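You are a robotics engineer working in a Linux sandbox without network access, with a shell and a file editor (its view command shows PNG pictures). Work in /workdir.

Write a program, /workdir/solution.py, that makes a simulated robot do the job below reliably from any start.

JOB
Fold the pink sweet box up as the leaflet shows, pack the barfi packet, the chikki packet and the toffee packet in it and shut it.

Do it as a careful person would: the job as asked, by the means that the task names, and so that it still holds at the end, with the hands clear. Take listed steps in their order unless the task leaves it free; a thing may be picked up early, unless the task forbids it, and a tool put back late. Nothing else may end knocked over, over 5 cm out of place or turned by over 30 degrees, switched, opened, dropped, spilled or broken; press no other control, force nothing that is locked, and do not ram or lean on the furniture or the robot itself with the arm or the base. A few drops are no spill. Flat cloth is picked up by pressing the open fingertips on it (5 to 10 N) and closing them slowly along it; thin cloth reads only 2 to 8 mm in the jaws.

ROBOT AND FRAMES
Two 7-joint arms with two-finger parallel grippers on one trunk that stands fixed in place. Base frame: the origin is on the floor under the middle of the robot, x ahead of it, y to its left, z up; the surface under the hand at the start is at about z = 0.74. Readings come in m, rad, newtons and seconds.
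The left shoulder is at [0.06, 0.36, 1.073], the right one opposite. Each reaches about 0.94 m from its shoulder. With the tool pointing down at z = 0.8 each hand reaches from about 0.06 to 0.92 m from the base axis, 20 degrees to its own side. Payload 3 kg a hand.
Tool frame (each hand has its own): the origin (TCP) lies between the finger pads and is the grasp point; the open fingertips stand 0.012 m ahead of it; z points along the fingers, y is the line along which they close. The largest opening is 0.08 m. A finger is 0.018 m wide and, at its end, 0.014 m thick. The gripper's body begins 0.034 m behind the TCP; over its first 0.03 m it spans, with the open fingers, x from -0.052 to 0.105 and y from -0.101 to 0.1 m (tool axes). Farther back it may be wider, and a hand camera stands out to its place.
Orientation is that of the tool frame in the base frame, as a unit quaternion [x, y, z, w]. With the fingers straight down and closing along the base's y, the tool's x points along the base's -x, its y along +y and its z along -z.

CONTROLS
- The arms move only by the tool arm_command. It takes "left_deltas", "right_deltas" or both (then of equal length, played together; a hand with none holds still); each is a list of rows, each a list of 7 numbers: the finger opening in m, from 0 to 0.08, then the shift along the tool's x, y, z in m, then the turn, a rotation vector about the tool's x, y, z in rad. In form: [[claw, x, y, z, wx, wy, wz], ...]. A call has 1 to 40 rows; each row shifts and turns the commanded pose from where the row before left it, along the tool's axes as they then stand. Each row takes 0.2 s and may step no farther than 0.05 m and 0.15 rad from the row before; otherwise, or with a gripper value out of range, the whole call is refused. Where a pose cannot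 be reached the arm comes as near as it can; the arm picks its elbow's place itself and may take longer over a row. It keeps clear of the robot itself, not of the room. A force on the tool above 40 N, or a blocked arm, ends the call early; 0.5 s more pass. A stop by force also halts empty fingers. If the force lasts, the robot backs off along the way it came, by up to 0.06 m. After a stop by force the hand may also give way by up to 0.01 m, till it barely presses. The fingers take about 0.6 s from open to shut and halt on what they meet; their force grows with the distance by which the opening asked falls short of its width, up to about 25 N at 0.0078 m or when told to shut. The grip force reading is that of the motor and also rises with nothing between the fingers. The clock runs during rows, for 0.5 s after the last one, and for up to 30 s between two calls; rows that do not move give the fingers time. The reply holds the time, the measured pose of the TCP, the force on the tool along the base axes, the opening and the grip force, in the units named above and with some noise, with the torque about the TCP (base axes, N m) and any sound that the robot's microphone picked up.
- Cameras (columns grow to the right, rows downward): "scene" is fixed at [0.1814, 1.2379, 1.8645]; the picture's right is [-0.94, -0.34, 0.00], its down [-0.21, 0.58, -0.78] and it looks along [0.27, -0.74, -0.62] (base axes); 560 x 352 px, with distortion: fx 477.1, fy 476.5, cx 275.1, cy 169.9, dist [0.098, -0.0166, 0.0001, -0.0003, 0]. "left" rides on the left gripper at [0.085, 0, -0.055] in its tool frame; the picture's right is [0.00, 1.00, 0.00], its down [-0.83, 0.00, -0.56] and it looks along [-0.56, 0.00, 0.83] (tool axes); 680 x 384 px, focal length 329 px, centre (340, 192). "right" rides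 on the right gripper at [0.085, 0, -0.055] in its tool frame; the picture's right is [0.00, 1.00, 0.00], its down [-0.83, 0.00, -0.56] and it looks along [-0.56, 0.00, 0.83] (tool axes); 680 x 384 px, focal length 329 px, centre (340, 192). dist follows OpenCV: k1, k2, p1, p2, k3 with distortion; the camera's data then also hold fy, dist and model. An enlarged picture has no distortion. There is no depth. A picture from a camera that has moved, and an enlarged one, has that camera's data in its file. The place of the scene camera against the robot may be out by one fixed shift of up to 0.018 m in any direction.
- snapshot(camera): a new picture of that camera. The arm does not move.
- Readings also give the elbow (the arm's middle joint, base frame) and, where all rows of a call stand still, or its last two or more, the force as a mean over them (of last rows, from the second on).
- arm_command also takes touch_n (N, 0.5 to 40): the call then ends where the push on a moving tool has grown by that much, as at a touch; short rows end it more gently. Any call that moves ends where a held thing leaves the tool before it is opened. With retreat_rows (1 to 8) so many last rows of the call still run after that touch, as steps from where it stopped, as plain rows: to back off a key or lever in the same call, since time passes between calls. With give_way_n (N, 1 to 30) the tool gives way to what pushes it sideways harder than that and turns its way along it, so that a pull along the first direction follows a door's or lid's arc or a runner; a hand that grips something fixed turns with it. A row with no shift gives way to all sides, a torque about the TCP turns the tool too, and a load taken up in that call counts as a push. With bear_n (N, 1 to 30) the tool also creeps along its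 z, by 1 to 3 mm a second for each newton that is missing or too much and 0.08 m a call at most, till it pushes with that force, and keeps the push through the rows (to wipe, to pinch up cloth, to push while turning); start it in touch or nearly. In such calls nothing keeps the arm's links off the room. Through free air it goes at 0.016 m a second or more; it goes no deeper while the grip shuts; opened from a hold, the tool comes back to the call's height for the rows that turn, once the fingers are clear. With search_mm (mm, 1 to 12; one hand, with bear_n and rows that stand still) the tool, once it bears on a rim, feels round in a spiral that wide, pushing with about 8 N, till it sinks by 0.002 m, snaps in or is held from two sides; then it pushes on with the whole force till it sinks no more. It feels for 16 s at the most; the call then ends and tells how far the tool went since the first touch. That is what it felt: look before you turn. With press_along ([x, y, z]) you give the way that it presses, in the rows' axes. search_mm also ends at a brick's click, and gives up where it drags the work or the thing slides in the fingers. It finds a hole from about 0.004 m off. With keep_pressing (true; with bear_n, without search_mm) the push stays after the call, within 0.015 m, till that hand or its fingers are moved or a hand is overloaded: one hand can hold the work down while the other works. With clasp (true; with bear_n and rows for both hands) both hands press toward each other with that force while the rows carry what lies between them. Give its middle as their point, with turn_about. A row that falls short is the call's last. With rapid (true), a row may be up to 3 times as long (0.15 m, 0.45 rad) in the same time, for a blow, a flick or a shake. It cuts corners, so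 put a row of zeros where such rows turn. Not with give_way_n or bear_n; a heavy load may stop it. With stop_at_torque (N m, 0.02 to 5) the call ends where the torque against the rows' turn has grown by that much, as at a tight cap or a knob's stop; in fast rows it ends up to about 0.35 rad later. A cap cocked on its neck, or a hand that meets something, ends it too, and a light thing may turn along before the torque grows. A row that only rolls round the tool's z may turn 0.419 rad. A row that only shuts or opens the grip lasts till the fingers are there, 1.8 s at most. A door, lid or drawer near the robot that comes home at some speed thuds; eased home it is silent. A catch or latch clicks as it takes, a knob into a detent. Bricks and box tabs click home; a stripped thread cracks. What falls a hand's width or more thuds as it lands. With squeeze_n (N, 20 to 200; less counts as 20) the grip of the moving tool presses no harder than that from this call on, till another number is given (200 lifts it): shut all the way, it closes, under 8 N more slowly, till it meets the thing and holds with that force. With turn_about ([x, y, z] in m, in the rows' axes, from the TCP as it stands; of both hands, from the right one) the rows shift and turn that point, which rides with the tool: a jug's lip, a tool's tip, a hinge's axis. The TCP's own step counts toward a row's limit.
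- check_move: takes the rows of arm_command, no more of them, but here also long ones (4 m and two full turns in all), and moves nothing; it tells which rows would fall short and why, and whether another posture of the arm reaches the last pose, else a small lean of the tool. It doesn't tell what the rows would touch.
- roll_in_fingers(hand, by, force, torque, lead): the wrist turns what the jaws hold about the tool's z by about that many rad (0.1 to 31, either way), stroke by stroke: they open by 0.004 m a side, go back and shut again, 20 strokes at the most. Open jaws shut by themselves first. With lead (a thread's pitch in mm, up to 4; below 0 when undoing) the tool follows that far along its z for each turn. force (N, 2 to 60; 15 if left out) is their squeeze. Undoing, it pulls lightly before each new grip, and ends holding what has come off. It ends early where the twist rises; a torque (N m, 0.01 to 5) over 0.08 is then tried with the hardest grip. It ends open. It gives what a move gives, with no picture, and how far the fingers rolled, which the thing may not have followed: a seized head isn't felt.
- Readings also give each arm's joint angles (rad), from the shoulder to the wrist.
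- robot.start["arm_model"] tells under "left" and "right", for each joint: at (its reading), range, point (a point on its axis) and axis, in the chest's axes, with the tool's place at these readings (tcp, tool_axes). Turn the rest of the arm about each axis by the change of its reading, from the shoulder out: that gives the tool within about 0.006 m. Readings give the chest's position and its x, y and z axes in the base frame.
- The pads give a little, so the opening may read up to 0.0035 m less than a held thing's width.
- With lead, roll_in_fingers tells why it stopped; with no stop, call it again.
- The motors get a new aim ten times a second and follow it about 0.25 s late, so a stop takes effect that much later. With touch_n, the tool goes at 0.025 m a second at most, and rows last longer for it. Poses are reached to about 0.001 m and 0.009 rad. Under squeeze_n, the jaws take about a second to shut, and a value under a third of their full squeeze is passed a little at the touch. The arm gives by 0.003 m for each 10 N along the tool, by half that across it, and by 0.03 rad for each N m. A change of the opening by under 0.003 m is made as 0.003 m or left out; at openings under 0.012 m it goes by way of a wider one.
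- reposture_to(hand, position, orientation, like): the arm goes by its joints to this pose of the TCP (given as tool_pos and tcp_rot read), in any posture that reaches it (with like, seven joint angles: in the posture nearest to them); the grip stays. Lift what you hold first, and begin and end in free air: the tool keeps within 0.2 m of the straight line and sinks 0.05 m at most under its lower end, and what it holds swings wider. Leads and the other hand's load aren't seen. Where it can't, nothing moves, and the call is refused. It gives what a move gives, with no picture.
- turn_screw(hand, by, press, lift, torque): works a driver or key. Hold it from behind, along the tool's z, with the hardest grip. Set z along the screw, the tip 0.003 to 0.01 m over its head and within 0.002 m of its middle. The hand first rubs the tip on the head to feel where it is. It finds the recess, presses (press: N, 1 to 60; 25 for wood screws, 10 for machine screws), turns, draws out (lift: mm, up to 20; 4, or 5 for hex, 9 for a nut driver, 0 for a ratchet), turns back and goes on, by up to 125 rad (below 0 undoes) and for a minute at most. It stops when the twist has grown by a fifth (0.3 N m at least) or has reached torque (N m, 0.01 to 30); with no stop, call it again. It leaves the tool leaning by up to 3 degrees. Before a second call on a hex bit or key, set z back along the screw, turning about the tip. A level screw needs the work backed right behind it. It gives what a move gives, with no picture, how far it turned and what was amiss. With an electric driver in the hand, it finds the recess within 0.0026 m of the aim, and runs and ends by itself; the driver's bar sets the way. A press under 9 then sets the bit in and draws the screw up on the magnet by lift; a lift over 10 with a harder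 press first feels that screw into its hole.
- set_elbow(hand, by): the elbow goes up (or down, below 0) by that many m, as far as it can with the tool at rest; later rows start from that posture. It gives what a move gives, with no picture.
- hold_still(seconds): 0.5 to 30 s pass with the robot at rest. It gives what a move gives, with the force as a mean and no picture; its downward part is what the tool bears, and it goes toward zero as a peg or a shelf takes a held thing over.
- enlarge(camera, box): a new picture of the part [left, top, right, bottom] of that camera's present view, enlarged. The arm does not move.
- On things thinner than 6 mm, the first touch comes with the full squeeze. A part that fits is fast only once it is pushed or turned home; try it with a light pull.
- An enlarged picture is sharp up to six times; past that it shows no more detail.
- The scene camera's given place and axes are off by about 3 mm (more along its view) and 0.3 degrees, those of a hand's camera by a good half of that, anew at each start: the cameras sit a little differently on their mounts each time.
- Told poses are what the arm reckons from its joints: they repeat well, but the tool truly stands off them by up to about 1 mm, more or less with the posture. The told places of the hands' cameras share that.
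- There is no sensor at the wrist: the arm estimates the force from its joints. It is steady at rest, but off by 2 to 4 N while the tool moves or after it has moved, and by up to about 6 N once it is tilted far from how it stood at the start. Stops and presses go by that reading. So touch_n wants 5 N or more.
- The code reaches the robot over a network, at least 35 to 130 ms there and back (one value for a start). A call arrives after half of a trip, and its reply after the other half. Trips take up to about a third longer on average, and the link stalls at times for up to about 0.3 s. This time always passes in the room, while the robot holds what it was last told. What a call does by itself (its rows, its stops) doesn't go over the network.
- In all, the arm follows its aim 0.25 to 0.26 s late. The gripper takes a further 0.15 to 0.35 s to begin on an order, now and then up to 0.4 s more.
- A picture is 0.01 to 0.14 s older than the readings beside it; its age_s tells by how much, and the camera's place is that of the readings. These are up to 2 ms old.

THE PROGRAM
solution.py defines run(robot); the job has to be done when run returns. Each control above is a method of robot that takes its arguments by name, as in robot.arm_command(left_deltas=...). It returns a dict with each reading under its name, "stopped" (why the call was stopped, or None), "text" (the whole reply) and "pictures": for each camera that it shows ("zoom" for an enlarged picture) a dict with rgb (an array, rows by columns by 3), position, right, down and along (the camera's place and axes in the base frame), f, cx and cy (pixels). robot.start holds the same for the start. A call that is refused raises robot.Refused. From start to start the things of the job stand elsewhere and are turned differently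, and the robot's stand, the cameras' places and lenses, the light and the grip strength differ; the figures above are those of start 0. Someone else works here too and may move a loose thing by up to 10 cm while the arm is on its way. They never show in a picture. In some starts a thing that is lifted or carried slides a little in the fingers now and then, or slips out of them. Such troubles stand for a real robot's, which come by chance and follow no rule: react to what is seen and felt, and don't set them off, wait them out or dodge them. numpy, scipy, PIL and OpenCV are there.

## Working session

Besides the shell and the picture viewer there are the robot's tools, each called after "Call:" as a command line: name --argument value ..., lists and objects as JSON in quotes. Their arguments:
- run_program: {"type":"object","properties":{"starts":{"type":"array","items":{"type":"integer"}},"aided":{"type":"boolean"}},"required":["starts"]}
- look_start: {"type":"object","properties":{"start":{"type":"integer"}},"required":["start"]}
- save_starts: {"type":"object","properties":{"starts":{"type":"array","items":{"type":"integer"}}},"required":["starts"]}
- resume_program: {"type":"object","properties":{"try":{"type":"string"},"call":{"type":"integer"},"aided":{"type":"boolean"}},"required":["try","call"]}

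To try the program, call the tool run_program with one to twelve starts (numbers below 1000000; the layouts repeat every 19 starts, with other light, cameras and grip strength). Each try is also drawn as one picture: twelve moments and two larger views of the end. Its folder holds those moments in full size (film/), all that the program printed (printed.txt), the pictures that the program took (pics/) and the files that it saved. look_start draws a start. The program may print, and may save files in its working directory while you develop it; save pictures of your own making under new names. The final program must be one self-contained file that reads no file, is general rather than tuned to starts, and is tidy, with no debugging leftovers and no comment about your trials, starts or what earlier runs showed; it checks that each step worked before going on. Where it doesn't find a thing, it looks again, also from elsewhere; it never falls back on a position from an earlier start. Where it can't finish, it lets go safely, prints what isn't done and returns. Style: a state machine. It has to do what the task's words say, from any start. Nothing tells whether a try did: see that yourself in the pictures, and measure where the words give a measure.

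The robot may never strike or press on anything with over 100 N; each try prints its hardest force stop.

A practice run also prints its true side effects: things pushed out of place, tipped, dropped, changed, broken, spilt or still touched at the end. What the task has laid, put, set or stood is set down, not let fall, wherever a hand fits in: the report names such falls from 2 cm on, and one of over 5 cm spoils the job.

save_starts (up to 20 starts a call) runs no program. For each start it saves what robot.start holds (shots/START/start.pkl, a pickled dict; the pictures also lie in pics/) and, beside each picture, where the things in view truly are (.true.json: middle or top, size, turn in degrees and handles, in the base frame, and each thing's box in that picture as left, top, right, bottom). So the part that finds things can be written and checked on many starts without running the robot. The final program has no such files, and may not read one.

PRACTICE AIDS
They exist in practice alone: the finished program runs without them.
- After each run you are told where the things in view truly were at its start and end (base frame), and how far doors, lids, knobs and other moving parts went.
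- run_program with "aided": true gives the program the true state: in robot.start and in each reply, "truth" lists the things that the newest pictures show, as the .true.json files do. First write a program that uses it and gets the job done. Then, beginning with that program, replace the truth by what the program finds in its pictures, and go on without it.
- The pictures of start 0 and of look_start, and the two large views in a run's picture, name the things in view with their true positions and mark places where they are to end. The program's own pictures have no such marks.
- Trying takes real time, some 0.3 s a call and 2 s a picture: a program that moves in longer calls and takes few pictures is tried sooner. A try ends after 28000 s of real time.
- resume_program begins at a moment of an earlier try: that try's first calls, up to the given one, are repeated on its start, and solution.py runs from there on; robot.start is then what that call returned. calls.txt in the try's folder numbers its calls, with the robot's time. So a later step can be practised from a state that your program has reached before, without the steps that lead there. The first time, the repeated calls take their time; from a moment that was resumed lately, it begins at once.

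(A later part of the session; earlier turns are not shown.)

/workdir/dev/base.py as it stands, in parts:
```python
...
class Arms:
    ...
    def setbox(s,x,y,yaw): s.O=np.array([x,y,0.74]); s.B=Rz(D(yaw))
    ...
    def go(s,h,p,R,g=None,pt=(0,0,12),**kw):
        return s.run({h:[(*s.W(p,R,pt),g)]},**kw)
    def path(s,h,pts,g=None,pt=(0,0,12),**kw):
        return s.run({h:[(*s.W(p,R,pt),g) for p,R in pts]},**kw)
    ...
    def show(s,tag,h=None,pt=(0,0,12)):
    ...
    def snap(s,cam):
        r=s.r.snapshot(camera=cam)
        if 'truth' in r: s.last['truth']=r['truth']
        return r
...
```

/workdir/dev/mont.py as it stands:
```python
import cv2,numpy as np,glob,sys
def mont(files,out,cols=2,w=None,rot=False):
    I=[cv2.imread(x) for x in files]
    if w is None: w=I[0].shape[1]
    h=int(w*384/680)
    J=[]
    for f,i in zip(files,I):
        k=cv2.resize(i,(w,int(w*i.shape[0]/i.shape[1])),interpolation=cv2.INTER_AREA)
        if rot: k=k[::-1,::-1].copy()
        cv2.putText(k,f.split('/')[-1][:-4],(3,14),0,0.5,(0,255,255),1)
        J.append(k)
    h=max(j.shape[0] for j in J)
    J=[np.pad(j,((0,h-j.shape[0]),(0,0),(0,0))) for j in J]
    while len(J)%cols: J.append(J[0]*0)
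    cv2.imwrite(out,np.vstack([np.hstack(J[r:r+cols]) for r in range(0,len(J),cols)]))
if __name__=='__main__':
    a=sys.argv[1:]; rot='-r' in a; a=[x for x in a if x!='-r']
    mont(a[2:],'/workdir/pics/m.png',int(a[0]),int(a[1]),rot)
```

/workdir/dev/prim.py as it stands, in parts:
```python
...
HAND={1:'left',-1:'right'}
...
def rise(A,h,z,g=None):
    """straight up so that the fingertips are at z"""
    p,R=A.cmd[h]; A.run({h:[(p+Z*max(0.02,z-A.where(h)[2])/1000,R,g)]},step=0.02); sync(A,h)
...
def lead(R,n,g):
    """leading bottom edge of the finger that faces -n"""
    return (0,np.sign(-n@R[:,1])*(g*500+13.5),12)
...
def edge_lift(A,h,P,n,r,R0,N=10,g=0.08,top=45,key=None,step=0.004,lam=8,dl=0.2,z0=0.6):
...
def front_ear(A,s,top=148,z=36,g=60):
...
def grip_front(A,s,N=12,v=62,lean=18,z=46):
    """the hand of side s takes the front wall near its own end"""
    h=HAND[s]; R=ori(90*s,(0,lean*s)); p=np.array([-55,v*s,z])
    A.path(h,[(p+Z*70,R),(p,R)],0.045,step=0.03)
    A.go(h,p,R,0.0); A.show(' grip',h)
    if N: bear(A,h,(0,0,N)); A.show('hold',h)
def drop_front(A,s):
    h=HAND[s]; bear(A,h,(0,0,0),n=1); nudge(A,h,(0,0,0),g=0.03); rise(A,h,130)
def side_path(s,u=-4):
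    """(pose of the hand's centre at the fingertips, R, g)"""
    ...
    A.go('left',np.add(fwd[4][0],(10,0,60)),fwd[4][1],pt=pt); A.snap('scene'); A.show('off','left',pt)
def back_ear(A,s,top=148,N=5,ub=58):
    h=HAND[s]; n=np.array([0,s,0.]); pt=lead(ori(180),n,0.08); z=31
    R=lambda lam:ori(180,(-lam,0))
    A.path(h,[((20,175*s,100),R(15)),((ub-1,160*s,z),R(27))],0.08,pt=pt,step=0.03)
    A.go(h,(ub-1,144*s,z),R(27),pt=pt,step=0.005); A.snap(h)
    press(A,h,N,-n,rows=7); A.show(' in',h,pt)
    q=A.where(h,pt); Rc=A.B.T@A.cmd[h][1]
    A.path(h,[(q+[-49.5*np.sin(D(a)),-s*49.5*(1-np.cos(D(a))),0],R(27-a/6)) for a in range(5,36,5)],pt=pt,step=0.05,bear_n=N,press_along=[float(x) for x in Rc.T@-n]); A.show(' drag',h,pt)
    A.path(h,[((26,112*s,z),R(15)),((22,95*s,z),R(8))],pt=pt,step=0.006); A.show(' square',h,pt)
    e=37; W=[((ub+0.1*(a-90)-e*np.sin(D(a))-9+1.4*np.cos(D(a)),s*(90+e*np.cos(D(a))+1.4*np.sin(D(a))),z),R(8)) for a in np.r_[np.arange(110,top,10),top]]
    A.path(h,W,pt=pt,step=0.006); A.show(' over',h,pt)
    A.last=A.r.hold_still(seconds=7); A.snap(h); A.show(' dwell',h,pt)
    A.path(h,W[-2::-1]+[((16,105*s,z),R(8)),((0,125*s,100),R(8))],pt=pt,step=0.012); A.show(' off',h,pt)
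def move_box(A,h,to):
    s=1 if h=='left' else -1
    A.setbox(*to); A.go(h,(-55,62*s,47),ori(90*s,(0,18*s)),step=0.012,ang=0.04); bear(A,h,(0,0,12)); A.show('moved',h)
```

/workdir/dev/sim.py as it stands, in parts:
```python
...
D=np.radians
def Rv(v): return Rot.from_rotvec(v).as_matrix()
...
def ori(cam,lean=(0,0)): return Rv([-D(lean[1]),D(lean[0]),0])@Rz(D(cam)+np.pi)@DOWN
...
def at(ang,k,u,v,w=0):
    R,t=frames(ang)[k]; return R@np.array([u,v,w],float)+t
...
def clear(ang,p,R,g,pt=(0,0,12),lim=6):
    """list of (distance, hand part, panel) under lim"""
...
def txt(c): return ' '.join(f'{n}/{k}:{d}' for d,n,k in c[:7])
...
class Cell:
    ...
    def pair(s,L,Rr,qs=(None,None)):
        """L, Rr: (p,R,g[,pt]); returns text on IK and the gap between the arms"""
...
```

```bash
cd /workdir; ls runs/028_start0 runs/028_start0/pics pics; cat runs/028_start0/calls.txt | tail -45; grep -v 'stopped in row' runs/028_start0/log.txt
```

```text
pics:
blank.png
leaf.png
m.png
rect.png
scenes0.png
scenes1.png

runs/028_start0:
calls.txt
film
film.png
log.txt
pics
printed.txt
solution.py

runs/028_start0/pics:
087_scene.json
087_scene.png
093_scene.json
093_scene.png
094_left.json
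094_left.png
110_left.json
110_left.png
114_left.json
114_left.png
121_left.json
121_left.png
123_left.json
123_left.png
124_scene.json
124_scene.png
53 102.1 s arm_command
54 102.8 s arm_command
55 106.6 s arm_command
56 106.7 s snapshot
57 111.6 s arm_command
58 111.7 s snapshot
59 114.7 s arm_command
60 115.6 s arm_command
61 116.6 s arm_command
62 117.6 s arm_command
63 118.5 s arm_command
64 126.1 s hold_still
65 126.2 s snapshot
66 131.1 s arm_command
67 135.1 s arm_command
68 137.1 s arm_command
69 138.2 s arm_command
70 138.3 s snapshot
71 138.4 s snapshot
72 139.7 s arm_command
73 141.1 s arm_command
74 142.7 s arm_command
75 143.6 s arm_command
76 144.4 s arm_command
77 145.1 s arm_command
78 146.9 s arm_command
79 150.9 s arm_command
80 153.0 s arm_command
81 160.6 s hold_still
82 162.2 s arm_command
83 163.5 s arm_command
84 164.9 s arm_command
85 164.9 s snapshot
86 168.7 s arm_command
87 170.1 s arm_command
88 170.1 s snapshot
89 172.1 s arm_command
90 174.1 s arm_command
91 176.0 s arm_command
92 178.6 s arm_command
93 186.2 s hold_still
94 186.2 s snapshot
95 189.6 s arm_command
96 189.7 s snapshot
97 189.7 s snapshot
press t=118.5 l [ 8.5 15.4 37. ] F[ 8.4  1.8 10.2] g0.0 e[0 0 0] B=142.5 F=82.5 L=0.6 T=0.8 lbe=-10.7 lfe=-1.0 rbe=-10.7 rfe=-1.0 box[-1 -3  1] 0 0
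dwell t=126.1 l [ 7.  15.6 35.1] F[6.9 0.9 4.9] g0.0 e[0 0 0] B=145.2 L=0.6 lbe=-20.2 lfe=-1.0 rbe=-20.2 rfe=-1.0 box[-1 -3  1] 0 0
back t=131.1 l [116.4  14.8 205.3] F[ 0.2  0.3 -0.4] g0.0 e[0 0 0] B=84.7 L=1.4 T=0.8 lbe=-7.4 lfe=-1.0 rbe=-7.4 rfe=-1.0 box[-1 -3  2] 0 0
frame 0.5339 0.1466 0.22 6
 grip t=141.1 r [-55.4 -62.1  45.9] F[ 0.9 -0.   1.6] g3.0 e[0 0 0] B=83.1 F=89.5 L=1.1 lfe=-1.0 rbe=-7.4 box[ 0 -2  2] 0 0
moved t=145.1 r [-54.8 -61.3  45.8] F[-0.5 -2.  12.7] g3.0 e[0 0 0] B=82.6 F=89.6 L=1.1 T=0.8 lbe=-7.4 lfe=-1.0 rbe=-7.4 box[ 0 -1  2] 0 0
 swept t=150.9 l [-51.8  80.9  32.4] F[1.9 1.9 0.5] g59.5 e[0 0 0] B=82.6 F=89.3 L=1.1 lbe=-7.4 lfe=121.6 rbe=-7.4 box[ 1 -1  2] -1 0
 shut t=153.0 l [-46.5  66.6  32.7] F[2.9 2.  0.8] g23.8 e[0 0 0] B=82.5 F=89.4 L=1.1 lbe=-7.4 lfe=150.3 rbe=-7.4 box[ 0 -1  1] 0 0
 dwell t=160.6 l [-46.3  66.7  32.7] F[3.2 1.6 0.5] g23.8 e[0 0 0] B=82.5 F=89.4 L=1.1 lbe=-7.4 lfe=149.8 rbe=-7.4 box[ 0 -1  1] 0 0
 open t=163.5 l [-47.5 111.8  32.7] F[0.7 1.3 0.4] g39.8 e[0 0 0] B=82.5 F=89.5 L=1.1 lbe=-7.4 lfe=88.6 rbe=-7.4 box[ 0 -1  2] 0 0
 off t=164.9 l [-48.2 112.6  98.7] F[2.1 1.9 0. ] g39.8 e[0 0 0] B=82.5 F=89.5 L=1.1 lbe=-7.4 lfe=88.6 rbe=-7.4 box[ 0 -1  1] 0 0
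 in t=172.1 l [ 61.  138.7  32.2] F[-0.6  5.8  0.4] g79.3 e[0 0 0] B=82.4 L=1.1 T=0.7 lbe=-5.7 box[ 0 -1  2] 0 0
 drag t=174.1 l [ 32.9 135.   33.4] F[1.6 5.4 3.4] g79.0 e[0 0 0] B=87.4 L=1.1 T=0.7 lbe=23.6 box[ 0 -1  1] 0 0
 square t=176.0 l [20.7 93.8 31.6] F[-3.1  2.6  6.5] g79.5 e[0 0 0] B=78.9 L=0.5 T=0.7 lbe=79.4 box[ 6 -7  1] -4 0
 over t=178.6 l [32.1 60.7 29.7] F[1.1 0.9 0.7] g79.5 e[0 0 0] B=69.2 L=0.5 T=0.7 lbe=124.8 box[ 6 -6  1] -4 0
 dwell t=186.2 l [31.9 60.6 29.6] F[0.8 0.6 0.5] g79.8 e[0 0 0] B=69.2 F=89.2 L=0.5 T=0.7 lbe=125.6 lfe=88.6 box[ 6 -6  1] -4 0
 off t=189.6 l [ -0.6 123.9  98.5] F[ 0.7  1.  -0.3] g79.8 e[0 0 0] B=70.8 F=89.3 T=0.7 lbe=73.6 lfe=88.6 box[ 2 -3  1] -1 0
end t=189.6 B=70.8 F=89.3 lbe=73.6 lfe=88.6 box[ 2 -3  1] -1 0
```

View /workdir/start0/pics/000_scene.png

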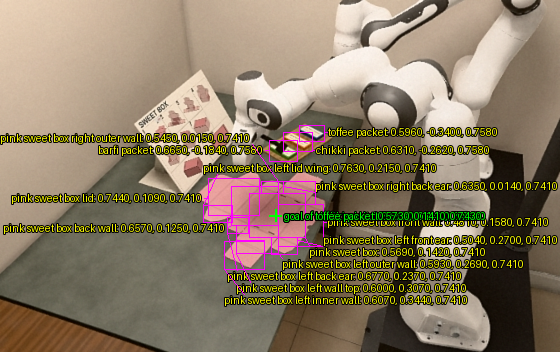

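```bash
cd /workdir; python dev/mont.py 2 680 runs/028_start0/pics/094_left.png runs/028_start0/pics/110_left.png runs/028_start0/pics/114_left.png runs/028_start0/pics/121_left.png runs/028_start0/pics/123_left.png runs/028_start0/pics/124_scene.png
```

```text
(no output)
```

View /workdir/pics/m.png

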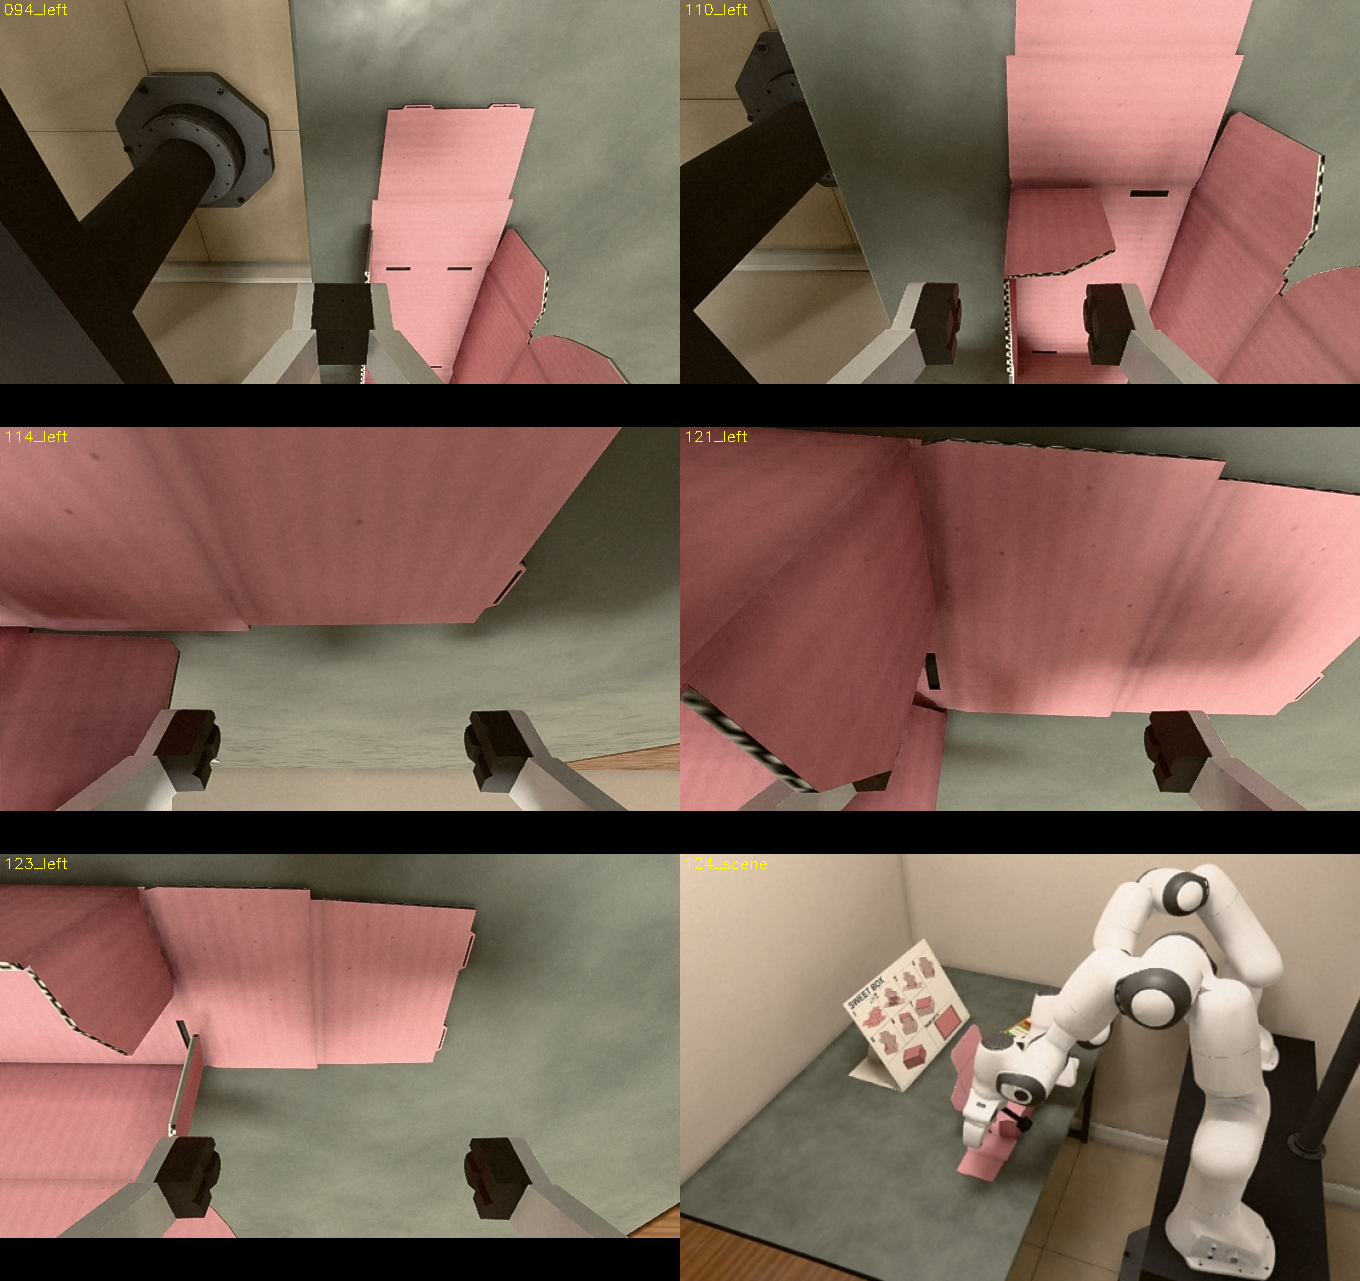

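```bash
cd /workdir; cat > dev/t1.py <<'E'
from sim import *
Z=np.array([0,0,1.])
def tilt(R,n,a): return Rv(np.cross(Z,n)*D(a))@R
def ear_pose(s,a,Bang,g=40,r=38,z=36):
    psi=np.interp(a,[0,30,95],[0,18,90]); lam=np.interp(a,[0,30,60,90,150],[35,33,22,14,12])
    n=np.array([-np.sin(D(psi)),s*np.cos(D(psi)),0])
    R=tilt(ori(s*(90+psi)),n,lam)
    nm='lbe' if s>0 else 'rbe'
    ang={'B':Bang,nm:a}
    # contact point on outer face at height z
    hs=np.arange(3,68,0.5); P=np.array([at(ang,nm,54+h,s*(90+r),-1.4) for h in hs]); c=P[np.abs(P[:,2]-z).argmin()]
    out=np.array([np.cos(D(psi)),s*np.sin(D(psi)),0])
    ys=np.sign(out@R[:,1])
    dx=np.clip((a-psi)/10,-1,1)*-9
    return c,R,(dx,ys*g/2,12),ang
C=Cell(0.585,0.15,0)
for s in (1,-1):
  for a,Bang in ((-7,83),(0,83),(15,86),(30,87),(45,87),(60,86),(75,85),(90,83),(105,78),(120,75),(135,72),(150,70)):
    g=40
    p,R,pt,ang=ear_pose(s,a,Bang,g,z=np.interp(a,[0,90],[36,30]))
    ang.update(F=90,lfe=88,rfe=88 if s<0 else 0)
    if s<0: ang.update(lbe=88)
    hold=((-55,-62*s,46),ori(-90*s,(0,-18*s)),3)
    me=(p,R,g,pt)
    print(s,a,np.round(p),txt([c for c in clear(ang,p,R,g,pt,lim=12)]),'|',C.pair(me,hold) if s>0 else C.pair(hold,me))
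E
cd dev; python t1.py
```

```text
1 -7 [ 64. 128.  36.] body2/lw:-5.2 tip+/lbe:-2.6 shank+/lbe:-1.4 box/lw:0.3 body/lw:4.2 shank2+/lbe:6.4 wrist/lw:9.9 | l:err0 s501 j4=55 low108 r:err0 s530 j6=53 low133 gap148(hand/hand)
1 0 [ 60. 128.  36.] tip+/lbe:-2.0 shank+/lbe:-0.6 body2/lw:1.4 box/lw:5.0 shank2+/lbe:6.0 body/lw:10.8 | l:err0 s497 j4=54 low104 r:err0 s530 j6=53 low133 gap152(hand/hand)
1 15 [ 48. 127.  35.] tip+/lbe:-0.4 shank+/lbe:1.5 shank2+/lbe:5.1 body2/lw:7.7 box/lw:10.5 | l:err0 s474 j4=49 low102 r:err0 s530 j6=53 low133 gap145(hand/hand)
1 30 [ 38. 124.  34.] tip+/lbe:0.3 shank+/lbe:3.3 shank2+/lbe:5.3 | l:err0 s458 j4=46 low100 r:err0 s530 j6=53 low133 gap127(hand/hand)
1 45 [ 30. 118.  33.] tip-/lfe:-3.8 shank-/lfe:-1.4 body/F:-1.0 shank2-/lfe:-0.5 tip+/lbe:0.3 body/lfe:0.9 shank+/lbe:2.9 | l:err0 s447 j6=38 low107 r:err0 s530 j6=53 low133 gap83(hand/hand)
1 60 [ 24. 110.  32.] body/F:-7.8 body/lfe:-5.6 shank2-/lfe:-5.6 shank-/lfe:-3.0 tip-/lfe:-2.1 tip+/lbe:0.0 shank+/lbe:2.1 | l:err0 s428 j6=28 low113 r:err0 s530 j6=53 low133 gap44(hand/hand)
1 75 [ 20. 101.  31.] body/F:-6.2 body/lfe:-2.8 tip+/lbe:-0.3 shank+/lbe:2.0 shank2+/lbe:2.0 body2/F:4.9 body2/lfe:7.5 | l:err0 s416 j6=29 low116 r:err0 s530 j6=53 low133 gap17(hand/hand)
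1 90 [19. 91. 30.] tip+/lbe:-0.2 shank+/lbe:2.0 shank2+/lbe:2.2 shank2+/lfe:2.9 body/lfe:3.2 shank+/lfe:3.2 tip+/lfe:4.9 | l:err0 s434 j6=36 low118 r:err0 s530 j6=53 low133 gap3(hand/hand)
1 105 [22. 82. 30.] shank2+/lfe:-0.4 shank+/lfe:0.5 tip+/lbe:0.5 body/lfe:2.7 shank+/lbe:3.8 tip+/lfe:3.8 shank2+/lbe:4.7 | l:err0 s442 j6=38 low118 r:err0 s530 j6=53 low133 gap3(hand/hand)
1 120 [27. 72. 30.] tip+/lbe:0.8 shank2+/lfe:4.3 shank+/lfe:5.4 body/lfe:5.5 shank+/lbe:5.5 cam/F:6.5 shank2+/lbe:7.7 | l:err0 s450 j6=40 low118 r:err0 s530 j6=53 low133 gap-0(hand/hand)
1 135 [34. 64. 30.] cam/F:-1.0 tip+/lbe:1.1 shank+/lbe:7.4 body/lfe:9.6 brk/F:10.7 shank2+/lbe:10.7 shank2+/lfe:11.7 | l:err0 s460 j6=42 low119 r:err0 s530 j6=53 low133 gap-0(hand/hand)
1 150 [43. 58. 30.] cam/F:-8.4 tip+/lbe:0.6 shank+/lbe:8.3 box/L:10.0 brk/F:11.6 | l:err0 s471 j6=44 low119 r:err0 s530 j6=53 low133 gap0(hand/hand)
-1 -7 [  64. -128.   36.] body2/rw:-5.2 tip-/rbe:-2.3 shank-/rbe:-1.4 box/rw:0.3 body/rw:4.2 shank2-/rbe:6.4 wrist/rw:9.9 | l:err0 s408 j4=36 low133 r:err0 s569 j2=54 low108 gap148(hand/hand)
-1 0 [  60. -128.   36.] tip-/rbe:-2.0 shank-/rbe:-0.6 body2/rw:1.4 box/rw:5.0 shank2-/rbe:6.0 body/rw:10.8 | l:err0 s408 j4=36 low133 r:err0 s564 j2=54 low104 gap152(hand/hand)
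-1 15 [  48. -127.   35.] tip-/rbe:-0.4 shank-/rbe:1.5 shank2-/rbe:5.1 body2/rw:7.7 box/rw:10.5 | l:err0 s408 j4=36 low133 r:err0 s551 j6=50 low102 gap145(hand/hand)
-1 30 [  38. -124.   34.] tip-/rbe:-0.0 shank-/rbe:3.2 shank2-/rbe:5.3 | l:err0 s408 j4=36 low133 r:err0 s544 j6=43 low100 gap123(arm/arm)
-1 45 [  30. -118.   33.] tip+/rfe:-3.2 body/F:-1.0 shank2+/rfe:-0.8 shank+/rfe:-0.6 tip-/rbe:0.2 body/rfe:0.9 shank-/rbe:2.7 | l:err0 s408 j4=36 low133 r:err0 s523 j6=31 low107 gap83(hand/hand)
-1 60 [  24. -110.   32.] body/F:-7.8 body/rfe:-5.6 shank2+/rfe:-5.5 shank+/rfe:-2.1 tip+/rfe:-1.4 tip-/rbe:-0.1 shank-/rbe:2.3 | l:err0 s408 j4=36 low133 r:err0 s525 j6=36 low113 gap44(hand/hand)
-1 75 [  20. -101.   31.] body/F:-6.2 body/rfe:-2.8 tip-/rbe:-0.2 shank-/rbe:2.0 shank2-/rbe:2.0 body2/F:4.9 body2/rfe:7.5 | l:err0 s408 j4=36 low133 r:err0 s546 j6=45 low116 gap17(hand/hand)
-1 90 [ 19. -91.  30.] tip-/rbe:-0.1 shank-/rbe:2.1 shank2-/rbe:2.3 shank2-/rfe:2.9 body/rfe:3.2 shank-/rfe:3.2 tip-/rfe:4.9 | l:err0 s408 j4=36 low133 r:err0 s575 j2=52 low118 gap3(hand/hand)
-1 105 [ 22. -82.  30.] shank2-/rfe:-0.4 shank-/rfe:0.5 tip-/rbe:0.5 body/rfe:2.7 tip-/rfe:3.8 shank-/rbe:3.9 shank2-/rbe:5.0 | l:err0 s408 j4=36 low133 r:err0 s587 j2=49 low118 gap3(hand/hand)
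-1 120 [ 27. -72.  30.] tip-/rbe:0.2 shank2-/rfe:4.3 shank-/rfe:5.4 body/rfe:5.5 shank-/rbe:5.7 cam/F:6.5 shank2-/rbe:7.9 | l:err0 s408 j4=36 low133 r:err0 s597 j2=48 low118 gap-0(hand/hand)
-1 135 [ 34. -64.  30.] cam/F:-1.0 tip-/rbe:0.5 shank-/rbe:7.2 body/rfe:9.6 shank2-/rbe:10.6 brk/F:10.7 shank2-/rfe:11.7 | l:err0 s408 j4=36 low133 r:err0 s609 j2=47 low119 gap-0(hand/hand)
-1 150 [ 43. -58.  30.] cam/F:-8.4 tip-/rbe:-0.1 shank-/rbe:8.3 box/L:10.0 brk/F:11.6 | l:err0 s408 j4=36 low133 r:err0 s620 j2=45 low119 gap0(hand/hand)
```

```bash
cd /workdir; cat > dev/t1.py <<'E'
from sim import *
Z=np.array([0,0,1.])
def tilt(R,n,a): return Rv(np.cross(Z,n)*D(a))@R
K=np.array([
 #a  psi lam  z   r   g
 [-7,  0, 42, 42, 40, 44],
 [15,  5, 38, 43, 40, 36],
 [30, 22, 28, 46, 38, 24],
 [45, 42, 20, 44, 38, 20],
 [60, 62, 14, 42, 38, 20],
 [90, 90,  8, 38, 40, 20],
 [150,90,  6, 36, 42, 20]],float)
def ear_pose(s,a,Bang):
    psi,lam,z,r,g=[np.interp(a,K[:,0],K[:,i]) for i in range(1,6)]
    n=np.array([-np.sin(D(psi)),s*np.cos(D(psi)),0])
    R=tilt(ori(s*(90+psi)),n,lam)
    nm='lbe' if s>0 else 'rbe'
    ang={'B':Bang,nm:a}
    hs=np.arange(3,68,0.5); P=np.array([at(ang,nm,54+h,s*(90+r),-1.4) for h in hs]); c=P[np.abs(P[:,2]-z).argmin()]
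    out=np.array([np.cos(D(psi)),s*np.sin(D(psi)),0])
    ys=np.sign(out@R[:,1])
    dx=np.clip((a-psi)/10,-1,1)*-9
    return c,R,(dx,ys*g/2,12),ang,g
C=Cell(0.585,0.15,0)
for s in (1,):
  for a,Bang in ((-7,78),(-7,85),(0,83),(8,85),(15,86),(22,87),(30,87),(38,87),(45,87),(52,87),(60,86),(75,85),(90,83),(105,78),(120,75),(135,72),(150,70),(150,78)):
    p,R,pt,ang,g=ear_pose(s,a,Bang)
    ang.update(F=90)
    hold=((-55,-62*s,46),ori(-90*s,(0,-18*s)),3)
    me=(p,R,g,pt)
    print(s,a,np.round(p),txt([c for c in clear(ang,p,R,g,pt,lim=14) if not (c[2].endswith('be') and c[1].startswith(('tip','shank')) and c[1][-1]=='+')]),'|',C.pair(me,hold) if s>0 else C.pair(hold,me))
E
cd dev; python t1.py
```

```text
1 -7 [ 69. 130.  42.] body2/lw:-0.2 body/lw:7.5 box/lw:7.8 cam/li:12.0 | l:err0 s508 j4=57 low104 r:err0 s530 j6=53 low133 gap160(hand/hand)
1 -7 [ 64. 130.  42.] box/lw:0.0 body2/lw:1.1 body/lw:8.7 cam/li:12.1 | l:err0 s503 j4=56 low104 r:err0 s530 j6=53 low133 gap158(hand/hand)
1 0 [ 60. 130.  42.] body2/lw:4.7 box/lw:6.0 cam/li:11.5 body/lw:12.6 | l:err0 s498 j4=54 low103 r:err0 s530 j6=53 low133 gap159(hand/hand)
1 8 [ 53. 130.  43.] box/lw:7.9 body2/lw:8.8 cam/li:11.2 cam/table:13.8 | l:err0 s489 j4=52 low102 r:err0 s530 j6=53 low133 gap158(hand/hand)
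1 15 [ 48. 129.  43.] box/lw:10.2 cam/li:11.7 body2/lw:12.1 cam/table:13.7 | l:err0 s482 j4=51 low101 r:err0 s530 j6=53 low133 gap157(hand/hand)
1 22 [ 43. 127.  45.] body2/lw:5.6 box/lw:9.2 | l:err0 s467 j4=48 low111 r:err0 s530 j6=53 low133 gap141(hand/hand)
1 30 [ 39. 124.  46.] body2/lw:-0.7 box/lw:7.2 body/lw:9.1 body/lfe:12.3 | l:err0 s458 j4=46 low120 r:err0 s530 j6=53 low133 gap114(hand/hand)
1 38 [ 34. 121.  45.] body2/lw:-3.1 box/lw:4.9 body/lfe:6.5 body/lw:6.9 body/F:11.4 | l:err0 s452 j4=45 low125 r:err0 s530 j6=53 low133 gap87(hand/hand)
1 45 [ 30. 118.  44.] body2/lw:-4.0 box/lw:1.7 body/lw:6.0 body/F:6.4 body/lfe:7.9 | l:err0 s449 j6=43 low129 r:err0 s530 j6=53 low133 gap65(hand/hand)
1 52 [ 27. 114.  43.] body2/lw:-2.7 box/lw:-0.6 body/F:6.7 body/lw:7.1 box/L:10.3 | l:err0 s442 j6=40 low130 r:err0 s530 j6=53 low133 gap46(hand/hand)
1 60 [ 25. 110.  42.] box/lw:-2.4 body2/lw:0.6 box/L:4.4 body/F:8.4 cam/lfe:9.2 body/lw:10.0 | l:err0 s436 j6=39 low132 r:err0 s530 j6=53 low133 gap37(hand/hand)
1 75 [ 20. 101.  40.] box/lw:-0.9 box/L:2.8 cam/lfe:8.7 cam/F:9.3 body2/lw:12.1 | l:err0 s439 j6=42 low132 r:err0 s530 j6=53 low133 gap26(hand/hand)
1 90 [18. 91. 38.] box/L:1.9 box/lw:1.9 cam/F:7.7 cam/lfe:9.6 | l:err0 s452 j4=44 low131 r:err0 s530 j6=53 low133 gap12(hand/hand)
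1 105 [21. 81. 37.] cam/F:10.6 cam/lfe:11.9 | l:err0 s451 j4=44 low129 r:err0 s530 j6=53 low133 gap4(hand/hand)
1 120 [26. 71. 37.] cam/F:7.1 cam/lfe:11.2 tip-/lbe:13.1 | l:err0 s460 j4=46 low129 r:err0 s530 j6=53 low133 gap7(hand/hand)
1 135 [33. 62. 36.] cam/F:5.6 box/L:11.4 tip-/lbe:12.0 | l:err0 s471 j4=48 low129 r:err0 s530 j6=53 low133 gap0(hand/hand)
1 150 [43. 54. 36.] cam/F:4.6 box/L:5.0 tip-/lbe:11.4 | l:err0 s483 j4=51 low128 r:err0 s530 j6=53 low133 gap0(hand/hand)
1 150 [39. 54. 36.] box/L:-3.3 cam/F:5.2 tip-/lbe:11.4 shank-/lbe:13.5 | l:err0 s479 j4=50 low128 r:err0 s530 j6=53 low133 gap1(hand/hand)
```

```bash
cd /workdir; sed -n '/^def run/,$p' runs/019_start0/solution.py; grep -v 'stopped in row' runs/019_start0/log.txt; grep -v 'stopped in row' runs/020_start0/log.txt; ls -la --time-style=full-iso runs/02[5-8]_start0/{solution.py,log.txt}
```

```text
def run(robot):
    A=Arms(robot); true_frame(A)
    A.cmd['right']=A.W((133,-56,-5),ori(-90,(0,-15)))
    rise(A,'right',130)
    A.go('left',(-60,150,130),ori(90))
    grip_front(A,-1)
    front_ear(A,1)
    A.snap('scene'); A.show('','right')
    A.go('left',(0,250,150),ori(180))
    edge_lift(A,'left',(0,167),(0,1),72.3,ori(180),N=8,top=64,dl=0.35,g=0.065)
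    A.snap('scene'); A.show('','right')
    n=np.array([0,1,0.]); R=ori(180); pt=lead(R,n,0.065)
    A.path('left',[((0,248,30),R),((0,248,1.5),R)],pt=pt,step=0.01)
    press(A,'left',5,-n,rows=6); A.show(' in','left',pt)
    A.path('left',[((0,236,15),R),((0,231,30),tilt(R,n,4))],pt=pt,step=0.005); A.show(' up','left',pt)
    up,over=side_path(1)
    for p,R,g in up+over:
        A.go('left',p,R,g,step=0.008); A.show(' roll','left')
    A.snap('scene'); A.snap('right')
    for g in (22,16,12,0):
        A.go('left',(-4,90,38),ori(180),g/1000,step=0.003); A.last=robot.hold_still(seconds=1); A.show(f' shut{g}','left')
    A.snap('right')
    A.go('left',(-4,90,38),ori(180),0.03);A.last=robot.hold_still(seconds=1); A.show(' open','left')
    A.snap('right')
frame 0.5691 0.1417 -11.28 11
 grip t=50.1 r [-54.9 -62.1  45.7] F[-0.7 -0.2  0.4] g3.0 e[0 0 0] F=90.1 lfe=-1.0 rfe=-1.0 box[ 0 -1  2] -11 0
hold t=51.8 r [-55.1 -62.   45.6] F[-0.7  0.4 10.9] g3.0 e[0 0 0] F=89.8 lfe=-1.0 rfe=-1.0 box[ 0 -1  2] -11 0
 swept t=57.3 l [-49.7  81.1  35.9] F[ 0.4  1.7 -0.5] g60.0 e[0 0 0] F=89.7 lfe=119.2 rfe=-1.0 box[ 0 -2  2] -12 0
 shut t=59.5 l [-44.9  66.8  36.5] F[-0.4  2.1 -0.6] g23.2 e[0 0 0] F=89.8 lfe=147.4 rfe=-1.0 box[-1 -1  2] -11 0
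 dwell t=67.1 l [-44.7  66.6  36.5] F[-0.2  1.6 -0.5] g23.2 e[0 0 0] F=89.8 lfe=147.5 rfe=-1.0 box[-1 -1  2] -11 0
 open t=70.8 l [-26.3 120.8  36.5] F[1.1 0.3 0.9] g70.5 e[0 0 0] F=89.7 lfe=87.3 rfe=-1.0 box[ 0 -1  2] -12 0
 off t=72.2 l [-25.8 121.8  99.2] F[-0.2  0.8 -0.3] g70.5 e[0 0 0] F=89.7 lfe=87.3 rfe=-1.0 box[ 0 -1  2] -12 0
 t=72.2 r [-55.2 -61.9  45.5] F[-0.6 -0.5 11.4] g3.0 e[0 0 0] F=89.7 lfe=87.3 rfe=-1.0 box[ 0 -1  2] -12 0
 in t=80.3 l [2.000e-01 2.389e+02 1.100e+00] F[0.3 8.6 1.9] g64.5 e[0 0 0] F=89.8 lfe=87.3 rfe=-1.0 box[ 0 -1  2] -11 0
 up t=84.0 l [-1.000e-01  2.059e+02  6.910e+01] F[2.4 3.6 2.8] g65.0 e[0 0 0] F=89.9 lfe=87.3 li=15.7 lo=3.6 lt=38.5 rfe=-1.0 box[-1 -2  2] -12 0
 rel t=85.8 l [  0.3 235.4  73.2] F[0.3 1.2 0.6] g65.5 e[0 0 0] F=89.8 lfe=87.3 li=1.4 lt=13.4 rfe=-1.0 box[-1 -2  2] -11 0
 t=85.8 r [-55.3 -62.6  45.4] F[-0.7 -1.7 10.9] g3.0 e[0 0 0] F=89.8 lfe=87.3 li=1.4 lt=13.4 rfe=-1.0 box[-1 -2  2] -11 0
 in t=89.8 l [ -0.3 243.3   1.4] F[0.8 1.  1.3] g65.5 e[0 0 0] F=89.8 lfe=87.3 li=1.4 lt=13.4 rfe=-1.0 box[-1 -2  2] -11 0
 up t=91.7 l [  0.3 231.5  29.8] F[1.4 1.6 0.5] g65.3 e[0 0 0] F=89.8 lfe=87.3 li=5.2 lo=1.9 lt=20.4 rfe=-1.0 box[-1 -2  2] -11 0
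 roll t=92.9 l [ -3.4 267.5  44.8] F[1.4 2.  0.2] g65.3 e[0 0 0] F=89.9 lfe=87.3 li=8.0 lo=6.7 lt=25.8 rfe=-1.0 box[-1 -2  2] -11 0
 roll t=94.0 l [ -3.5 252.2  59.5] F[ 0.4  0.8 -2. ] g65.5 e[0 0 0] F=89.9 lfe=87.3 li=10.1 lo=13.4 lt=29.9 rfe=-1.0 box[-1 -2  2] -11 0
 roll t=95.4 l [ -3.6 229.8  72.7] F[-0.7  3.6 -0.4] g65.3 e[0 0 0] F=89.9 lfe=87.3 li=12.6 lo=20.8 lt=35.3 rfe=-1.0 box[-1 -2  2] -11 0
 roll t=96.8 l [ -3.9 199.4  81. ] F[-1.4  4.  -0.6] g65.3 e[0 0 0] F=89.9 lfe=87.3 li=14.8 lo=28.2 lt=45.6 rfe=-1.0 box[-1 -2  2] -11 0
 roll t=98.3 l [ -3.8 163.5  82.6] F[-0.3  2.9 -1. ] g65.3 e[0 0 0] F=89.8 lfe=87.3 li=14.5 lo=37.1 lt=58.3 rfe=-1.0 box[-1 -2  1] -11 0
 roll t=99.9 l [ -4.1 130.9  75.8] F[-1.   1.2 -0.1] g65.5 e[0 0 0] F=89.9 lfe=87.3 li=13.4 lo=46.1 lt=71.3 rfe=-1.0 box[-1 -2  2] -11 0
 roll t=101.3 l [ -3.5 102.4  65.9] F[-2.3  3.4 -0.8] g65.5 e[0 0 0] F=89.8 lfe=87.3 li=13.0 lo=57.5 lt=84.2 rfe=-1.0 box[-1 -2  1] -11 0
 roll t=102.2 l [-3.5 87.4 68.5] F[-1.6  3.9 -0.2] g65.8 e[0 0 0] F=89.8 lfe=87.9 li=11.2 lo=68.9 lt=79.1 rfe=-1.0 box[-1 -2  1] -11 0
 roll t=103.2 l [-4.  74.7 70.4] F[-0.8  2.7 -0.6] g65.8 e[0 0 0] F=89.8 lfe=89.1 li=8.4 lo=84.9 lt=65.6 rfe=-1.0 box[-1 -2  2] -11 0
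 roll t=104.2 l [-3.7 74.  64.7] F[-0.8  0.9  0.6] g57.8 e[0 0 0] F=89.8 lfe=89.3 li=9.3 lo=87.6 lt=75.1 rfe=-1.0 box[-1 -2  1] -11 0
 roll t=105.6 l [-3.8 74.3 58.1] F[0.4 1.6 1.3] g51.0 e[0 0 0] F=89.8 lfe=89.2 li=11.6 lo=86.6 lt=89.4 rfe=-1.0 box[-1 -2  1] -11 0
 roll t=106.6 l [-3.3 76.3 51.5] F[0.1 2.4 1.7] g44.2 e[0 0 0] F=89.9 lfe=89.4 li=18.1 lo=88.4 lt=98.6 rfe=-1.0 box[-1 -2  1] -11 0
 roll t=108.0 l [-3.1 79.1 45.7] F[ 0.2 -0.3  2.3] g34.0 e[0 0 0] F=89.9 lfe=89.4 li=39.1 lo=88.7 lt=98.2 rfe=-1.0 box[-1 -2  1] -11 0
 roll t=109.0 l [-3.5 83.  39. ] F[-0.1  0.5  2.8] g28.5 e[0 0 0] F=89.9 lfe=89.4 li=56.1 lo=89.1 lt=98.3 rfe=-1.0 box[-1 -1  1] -11 0
 shut22 t=111.9 l [-4.5 87.4 38.3] F[-1.3 -6.7  1.2] g24.0 e[0 0 0] F=89.8 li=63.9 lo=89.2 lt=98.1 rfe=-1.0 box[-1  0  2] -11 0
 shut16 t=114.6 l [-4.2 87.  38.4] F[-1.3 -6.5  0.2] g20.0 e[-1  0  0] F=89.8 li=66.8 lo=89.2 lt=95.9 rfe=-1.0 box[-1  1  2] -11 0
 shut12 t=117.3 l [-4.  87.2 38.7] F[ 0.5 -3.5  3. ] g19.0 e[-1  0  0] F=89.7 li=71.2 lo=89.2 lt=92.7 rfe=-1.0 box[-1  1  2] -11 0
 shut0 t=119.6 l [-3.8 87.3 38.7] F[ 0.5 -3.2  3. ] g18.7 e[-1  0  0] F=89.7 li=72.1 lo=89.2 lt=92.1 rfe=-1.0 box[-1  1  2] -11 0
 open t=122.9 l [-4.  87.1 38.4] F[ 0.8 -1.3  1.8] g30.5 e[-1  0  0] F=89.6 li=67.2 lo=88.9 lt=89.4 rfe=-1.0 box[-1  1  1] -11 0
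 low t=111.3 l [-4.1 78.3 27.7] F[-1.   0.7  4.4] g33.8 e[0 0 0] F=89.9 lfe=89.4 li=54.9 lo=89.0 lt=97.9 rfe=-1.0 box[-1 -1  1] -11 0
 shut24 t=113.3 l [-3.9 81.7 27.6] F[-1.3 -1.4  4. ] g25.0 e[0 0 0] F=89.9 lfe=89.5 li=62.6 lo=89.9 lt=98.5 rfe=-1.0 box[-1 -1  1] -11 0
 shut20 t=115.7 l [-3.8 82.9 27.7] F[-0.5 -2.7  3.9] g23.5 e[0 0 0] F=89.8 lfe=89.4 li=65.9 lo=89.2 lt=96.6 rfe=-1.0 box[-1 -1  1] -11 0
 shut16 t=118.1 l [-4.4 84.3 28.3] F[-0.5 -2.1  6.5] g21.0 e[-1  0  0] F=89.7 lfe=89.4 li=76.7 lo=89.1 lt=88.7 rfe=-1.0 box[-1 -1  1] -11 0
 shut12 t=120.4 l [-4.3 85.1 28.4] F[-1.2 -5.8  5.8] g20.0 e[-1  0  0] F=89.7 lfe=89.4 li=80.6 lo=89.1 lt=85.9 rfe=-1.0 box[-1 -1  1] -11 0
 shut8 t=122.2 l [-4.  85.7 28.5] F[-2.5 -8.9  6.5] g19.5 e[0 0 0] F=89.7 lfe=89.4 li=82.3 lo=89.1 lt=84.8 rfe=-1.0 box[-1  0  1] -11 0
 shut t=123.0 l [-4.  85.7 28.5] F[-1.5 -6.6  6.1] g19.5 e[0 0 0] F=89.7 lfe=89.4 li=82.6 lo=89.1 lt=84.6 rfe=-1.0 box[-1  0  1] -11 0
 lam4 t=125.0 l [-4.4 89.7 30.6] F[ 0.7  0.4 -2.3] g10.5 e[1 0 0] F=89.9 lfe=89.5 li=109.0 lo=89.9 lt=69.4 rfe=-1.0 box[0 0 2] -11 0
 lam8 t=126.0 l [-4.1 89.1 33.7] F[-0.7 -0.4 -5.9] g11.0 e[1 0 0] F=89.6 lfe=89.5 li=108.4 lo=89.9 lt=71.7 rbe=0.5 rfe=-1.0 ro=1.0 box[0 0 3] -11 1
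 lam12 t=126.9 l [-3.5 88.6 38.1] F[-0.7 -0.6 -8.1] g12.7 e[1 0 0] F=89.7 lfe=89.7 li=116.9 lo=90.2 lt=62.9 rbe=0.7 rfe=-1.0 ro=2.0 box[1 1 5] -11 2
 lam6 t=128.1 l [-3.9 89.7 33.6] F[ 0.8 -1.1 -1.3] g10.5 e[1 0 0] F=89.6 lfe=89.5 li=106.6 lo=89.8 lt=73.6 rbe=0.9 rfe=-1.0 ro=0.9 box[0 1 3] -11 1
  >> heard: click, click
 lam0 t=129.3 l [-3.8 90.3 30.2] F[-1.9  2.2  6.3] g9.5 e[0 0 0] F=89.6 lfe=89.5 li=100.0 lo=90.0 lt=80.4 rbe=0.9 rfe=-1.0 ro=0.7 box[0 0 2] -11 0 heard:click, click
 open t=132.1 l [-4.1 85.1 30.4] F[ 1.6  1.2 -0.2] g30.5 e[0 0 0] F=89.6 lfe=89.5 li=99.0 lo=89.7 lt=80.4 rbe=0.9 rfe=-1.0 ro=0.6 box[ 0 -1  1] -11 0
-rw-r--r-- 1 agent agent  2883 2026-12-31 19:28:28.758818368 +0000 runs/025_start0/log.txt
-rw-r--r-- 1 agent agent 13952 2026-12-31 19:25:29.741334835 +0000 runs/025_start0/solution.py
-rw-r--r-- 1 agent agent  2788 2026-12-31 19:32:28.554829832 +0000 runs/026_start0/log.txt
-rw-r--r-- 1 agent agent 13960 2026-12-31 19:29:31.812729509 +0000 runs/026_start0/solution.py
-rw-r--r-- 1 agent agent  2299 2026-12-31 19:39:33.238850134 +0000 runs/027_start0/log.txt
-rw-r--r-- 1 agent agent 15934 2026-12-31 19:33:41.858833336 +0000 runs/027_start0/solution.py
-rw-r--r-- 1 agent agent  2137 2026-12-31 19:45:04.410865967 +0000 runs/028_start0/log.txt
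-rw-r--r-- 1 agent agent 15943 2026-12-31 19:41:56.278039027 +0000 runs/028_start0/solution.py
```

```bash
cd /workdir; python - <<'E'
s=open('dev/prim.py').read()
i=s.index('def back_ear'); j=s.index('def move_box')
new='''def back_ear(A,s,top=148):
    h=HAND[s]
    K=np.array([[-20,0,42,42,40,44,0,83],[-5,0,42,42,40,44,0,83],[15,5,38,43,40,36,0,86],[30,22,29,46,39,24,0,87],[45,42,21,44,39,20,0,87],[60,62,15,43,39,20,0,86],
                [90,90,8,40,40,20,6,82],[120,90,4,39,41,20,12,75],[150,90,3,39,42,20,12,71]],float)
    def pose(a):
        psi,lam,z,r,g,out,b=[np.interp(a,K[:,0],K[:,i]) for i in range(1,8)]
        n=np.array([-np.sin(D(psi)),s*np.cos(D(psi)),0]); R=tilt(tilt(ori(s*(90+psi)),n,lam),np.array([0,s,0.]),out)
        f=r*np.sin(D(a))-1.4*np.cos(D(a))
        c=np.array([54+(z-1.4)/np.tan(D(b))-f/np.sin(D(b)),s*(90+r*np.cos(D(a))+1.4*np.sin(D(a))),z])
        o=np.array([np.cos(D(psi)),s*np.sin(D(psi)),0])
        return (*A.W(c,R,(-9*np.clip((a-psi)/10,0,1),np.sign(o@R[:,1])*g/2,12)),g/1000)
    p,R,g=pose(-20); v=A.B@[0,s,0]
    A.run({h:[(p+v*0.04+Z*0.08,R,g),(p+v*0.035,R,g),(p,R,g)]},step=0.03); A.snap(h); A.show(' astride',h)
    for a0,a1 in ((-5,30),(30,60),(60,90),(90,top)):
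        A.run({h:[pose(a) for a in np.linspace(a0,a1,5)]},step=0.008); A.show(f' ear{a1}',h)
    A.last=A.r.hold_still(seconds=6); A.snap(h); A.show(' dwell',h)
    p,R,g=pose(90)
    A.run({h:[pose(120),(p,R,g),(p+A.B@[-0.025,0,0.005],R,g),(p+A.B@[-0.03,0,0.06],R,g)]},step=0.012); A.show(' off',h)
def pull_back(A,s,to=42):
    h=HAND[s]; R=ori(90*s,(0,12*s)); pt=(0,40*np.sign(R[0,1]),12)
    A.path(h,[((60,180*s,150),R),((115,170*s,125),R),((115,122*s,125),R)],0.08,pt=pt,step=0.03)
    A.go(h,(to,122*s,125),R,pt=pt,step=0.012); A.snap(h); A.show(' pulled',h,pt)
    A.path(h,[((85,122*s,125),R),((85,175*s,130),R)],pt=pt,step=0.015); A.show(' off',h,pt)
def roll(A,s):
    h=HAND[s]; n=np.array([0,s,0.]); R=ori(180); pt=lead(R,n,0.065)
    A.go(h,(0,250*s,150),R,0.065)
    edge_lift(A,h,(0,167*s),(0,s),72.3,R,N=8,top=64,dl=0.35,g=0.065)
    A.path(h,[((0,248*s,30),R),((0,248*s,1.5),R)],pt=pt,step=0.01)
    A.path(h,[((0,238*s,1.5),R),((0,235*s,15),R),((0,231*s,30),tilt(R,n,4))],pt=pt,step=0.005); A.show(' up',h,pt)
    up,over=side_path(s)
    for W in (up,over[:3],over[3:]):
        A.run({h:[(*A.W(p,R),g) for p,R,g in W]},step=0.008); A.show(' roll',h)
    def trail_at(v,z,lam,g,gc=None):
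        R=tilt(ori(180),n,lam); y=R[:,1]*s
        return np.array([-4,v*s,z])-y*g/2,R,(g if gc is None else gc)/1000
    A.go(h,*trail_at(95,27.5,0,30),step=0.003); A.show(' low',h)
    A.go(h,*trail_at(95,27.5,0,19,0),step=0.003); A.last=A.r.hold_still(seconds=0.5); A.show(' shut',h)
    for lam,z in ((4,30),(0,27)):
        A.go(h,*trail_at(94.7,z,lam,10,0),step=0.003); A.last=A.r.hold_still(seconds=0.5); A.show(f' lam{lam}',h)
    A.go(h,*trail_at(100,30,0,24));A.last=A.r.hold_still(seconds=1); A.show(' open',h)
    rise(A,h,110); A.show(' off',h)
'''
open('dev/prim.py','w').write(s[:i]+new+s[j:])
E
cat > dev/p1.py <<'E'
def run(robot):
    A=Arms(robot); A.setbox(0.585,0.15,0); A.grip['left']=0; A.grip['right']=0
    back_ear(A,1); A.go('left',(-70,130,120),ori(90)); front_ear(A,1); A.snap('left')
    A.go('left',(-55,120,130),ori(90,(0,18)))
    drop_front(A,-1); A.go('right',(-40,-170,140),ori(-90,(0,-18))); A.snap('scene'); A.snap('right'); A.show('swap')
    grip_front(A,1)
    back_ear(A,-1); A.go('right',(-70,-130,120),ori(-90)); front_ear(A,-1); A.snap('right')
    pull_back(A,-1); A.snap('scene'); A.snap('left'); A.show('ears')
    roll(A,-1); A.snap('left'); A.snap('right'); A.snap('scene'); A.show('end')
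E
cat dev/base.py dev/prim.py dev/p1.py > solution.py
```

```text
(no output)
```

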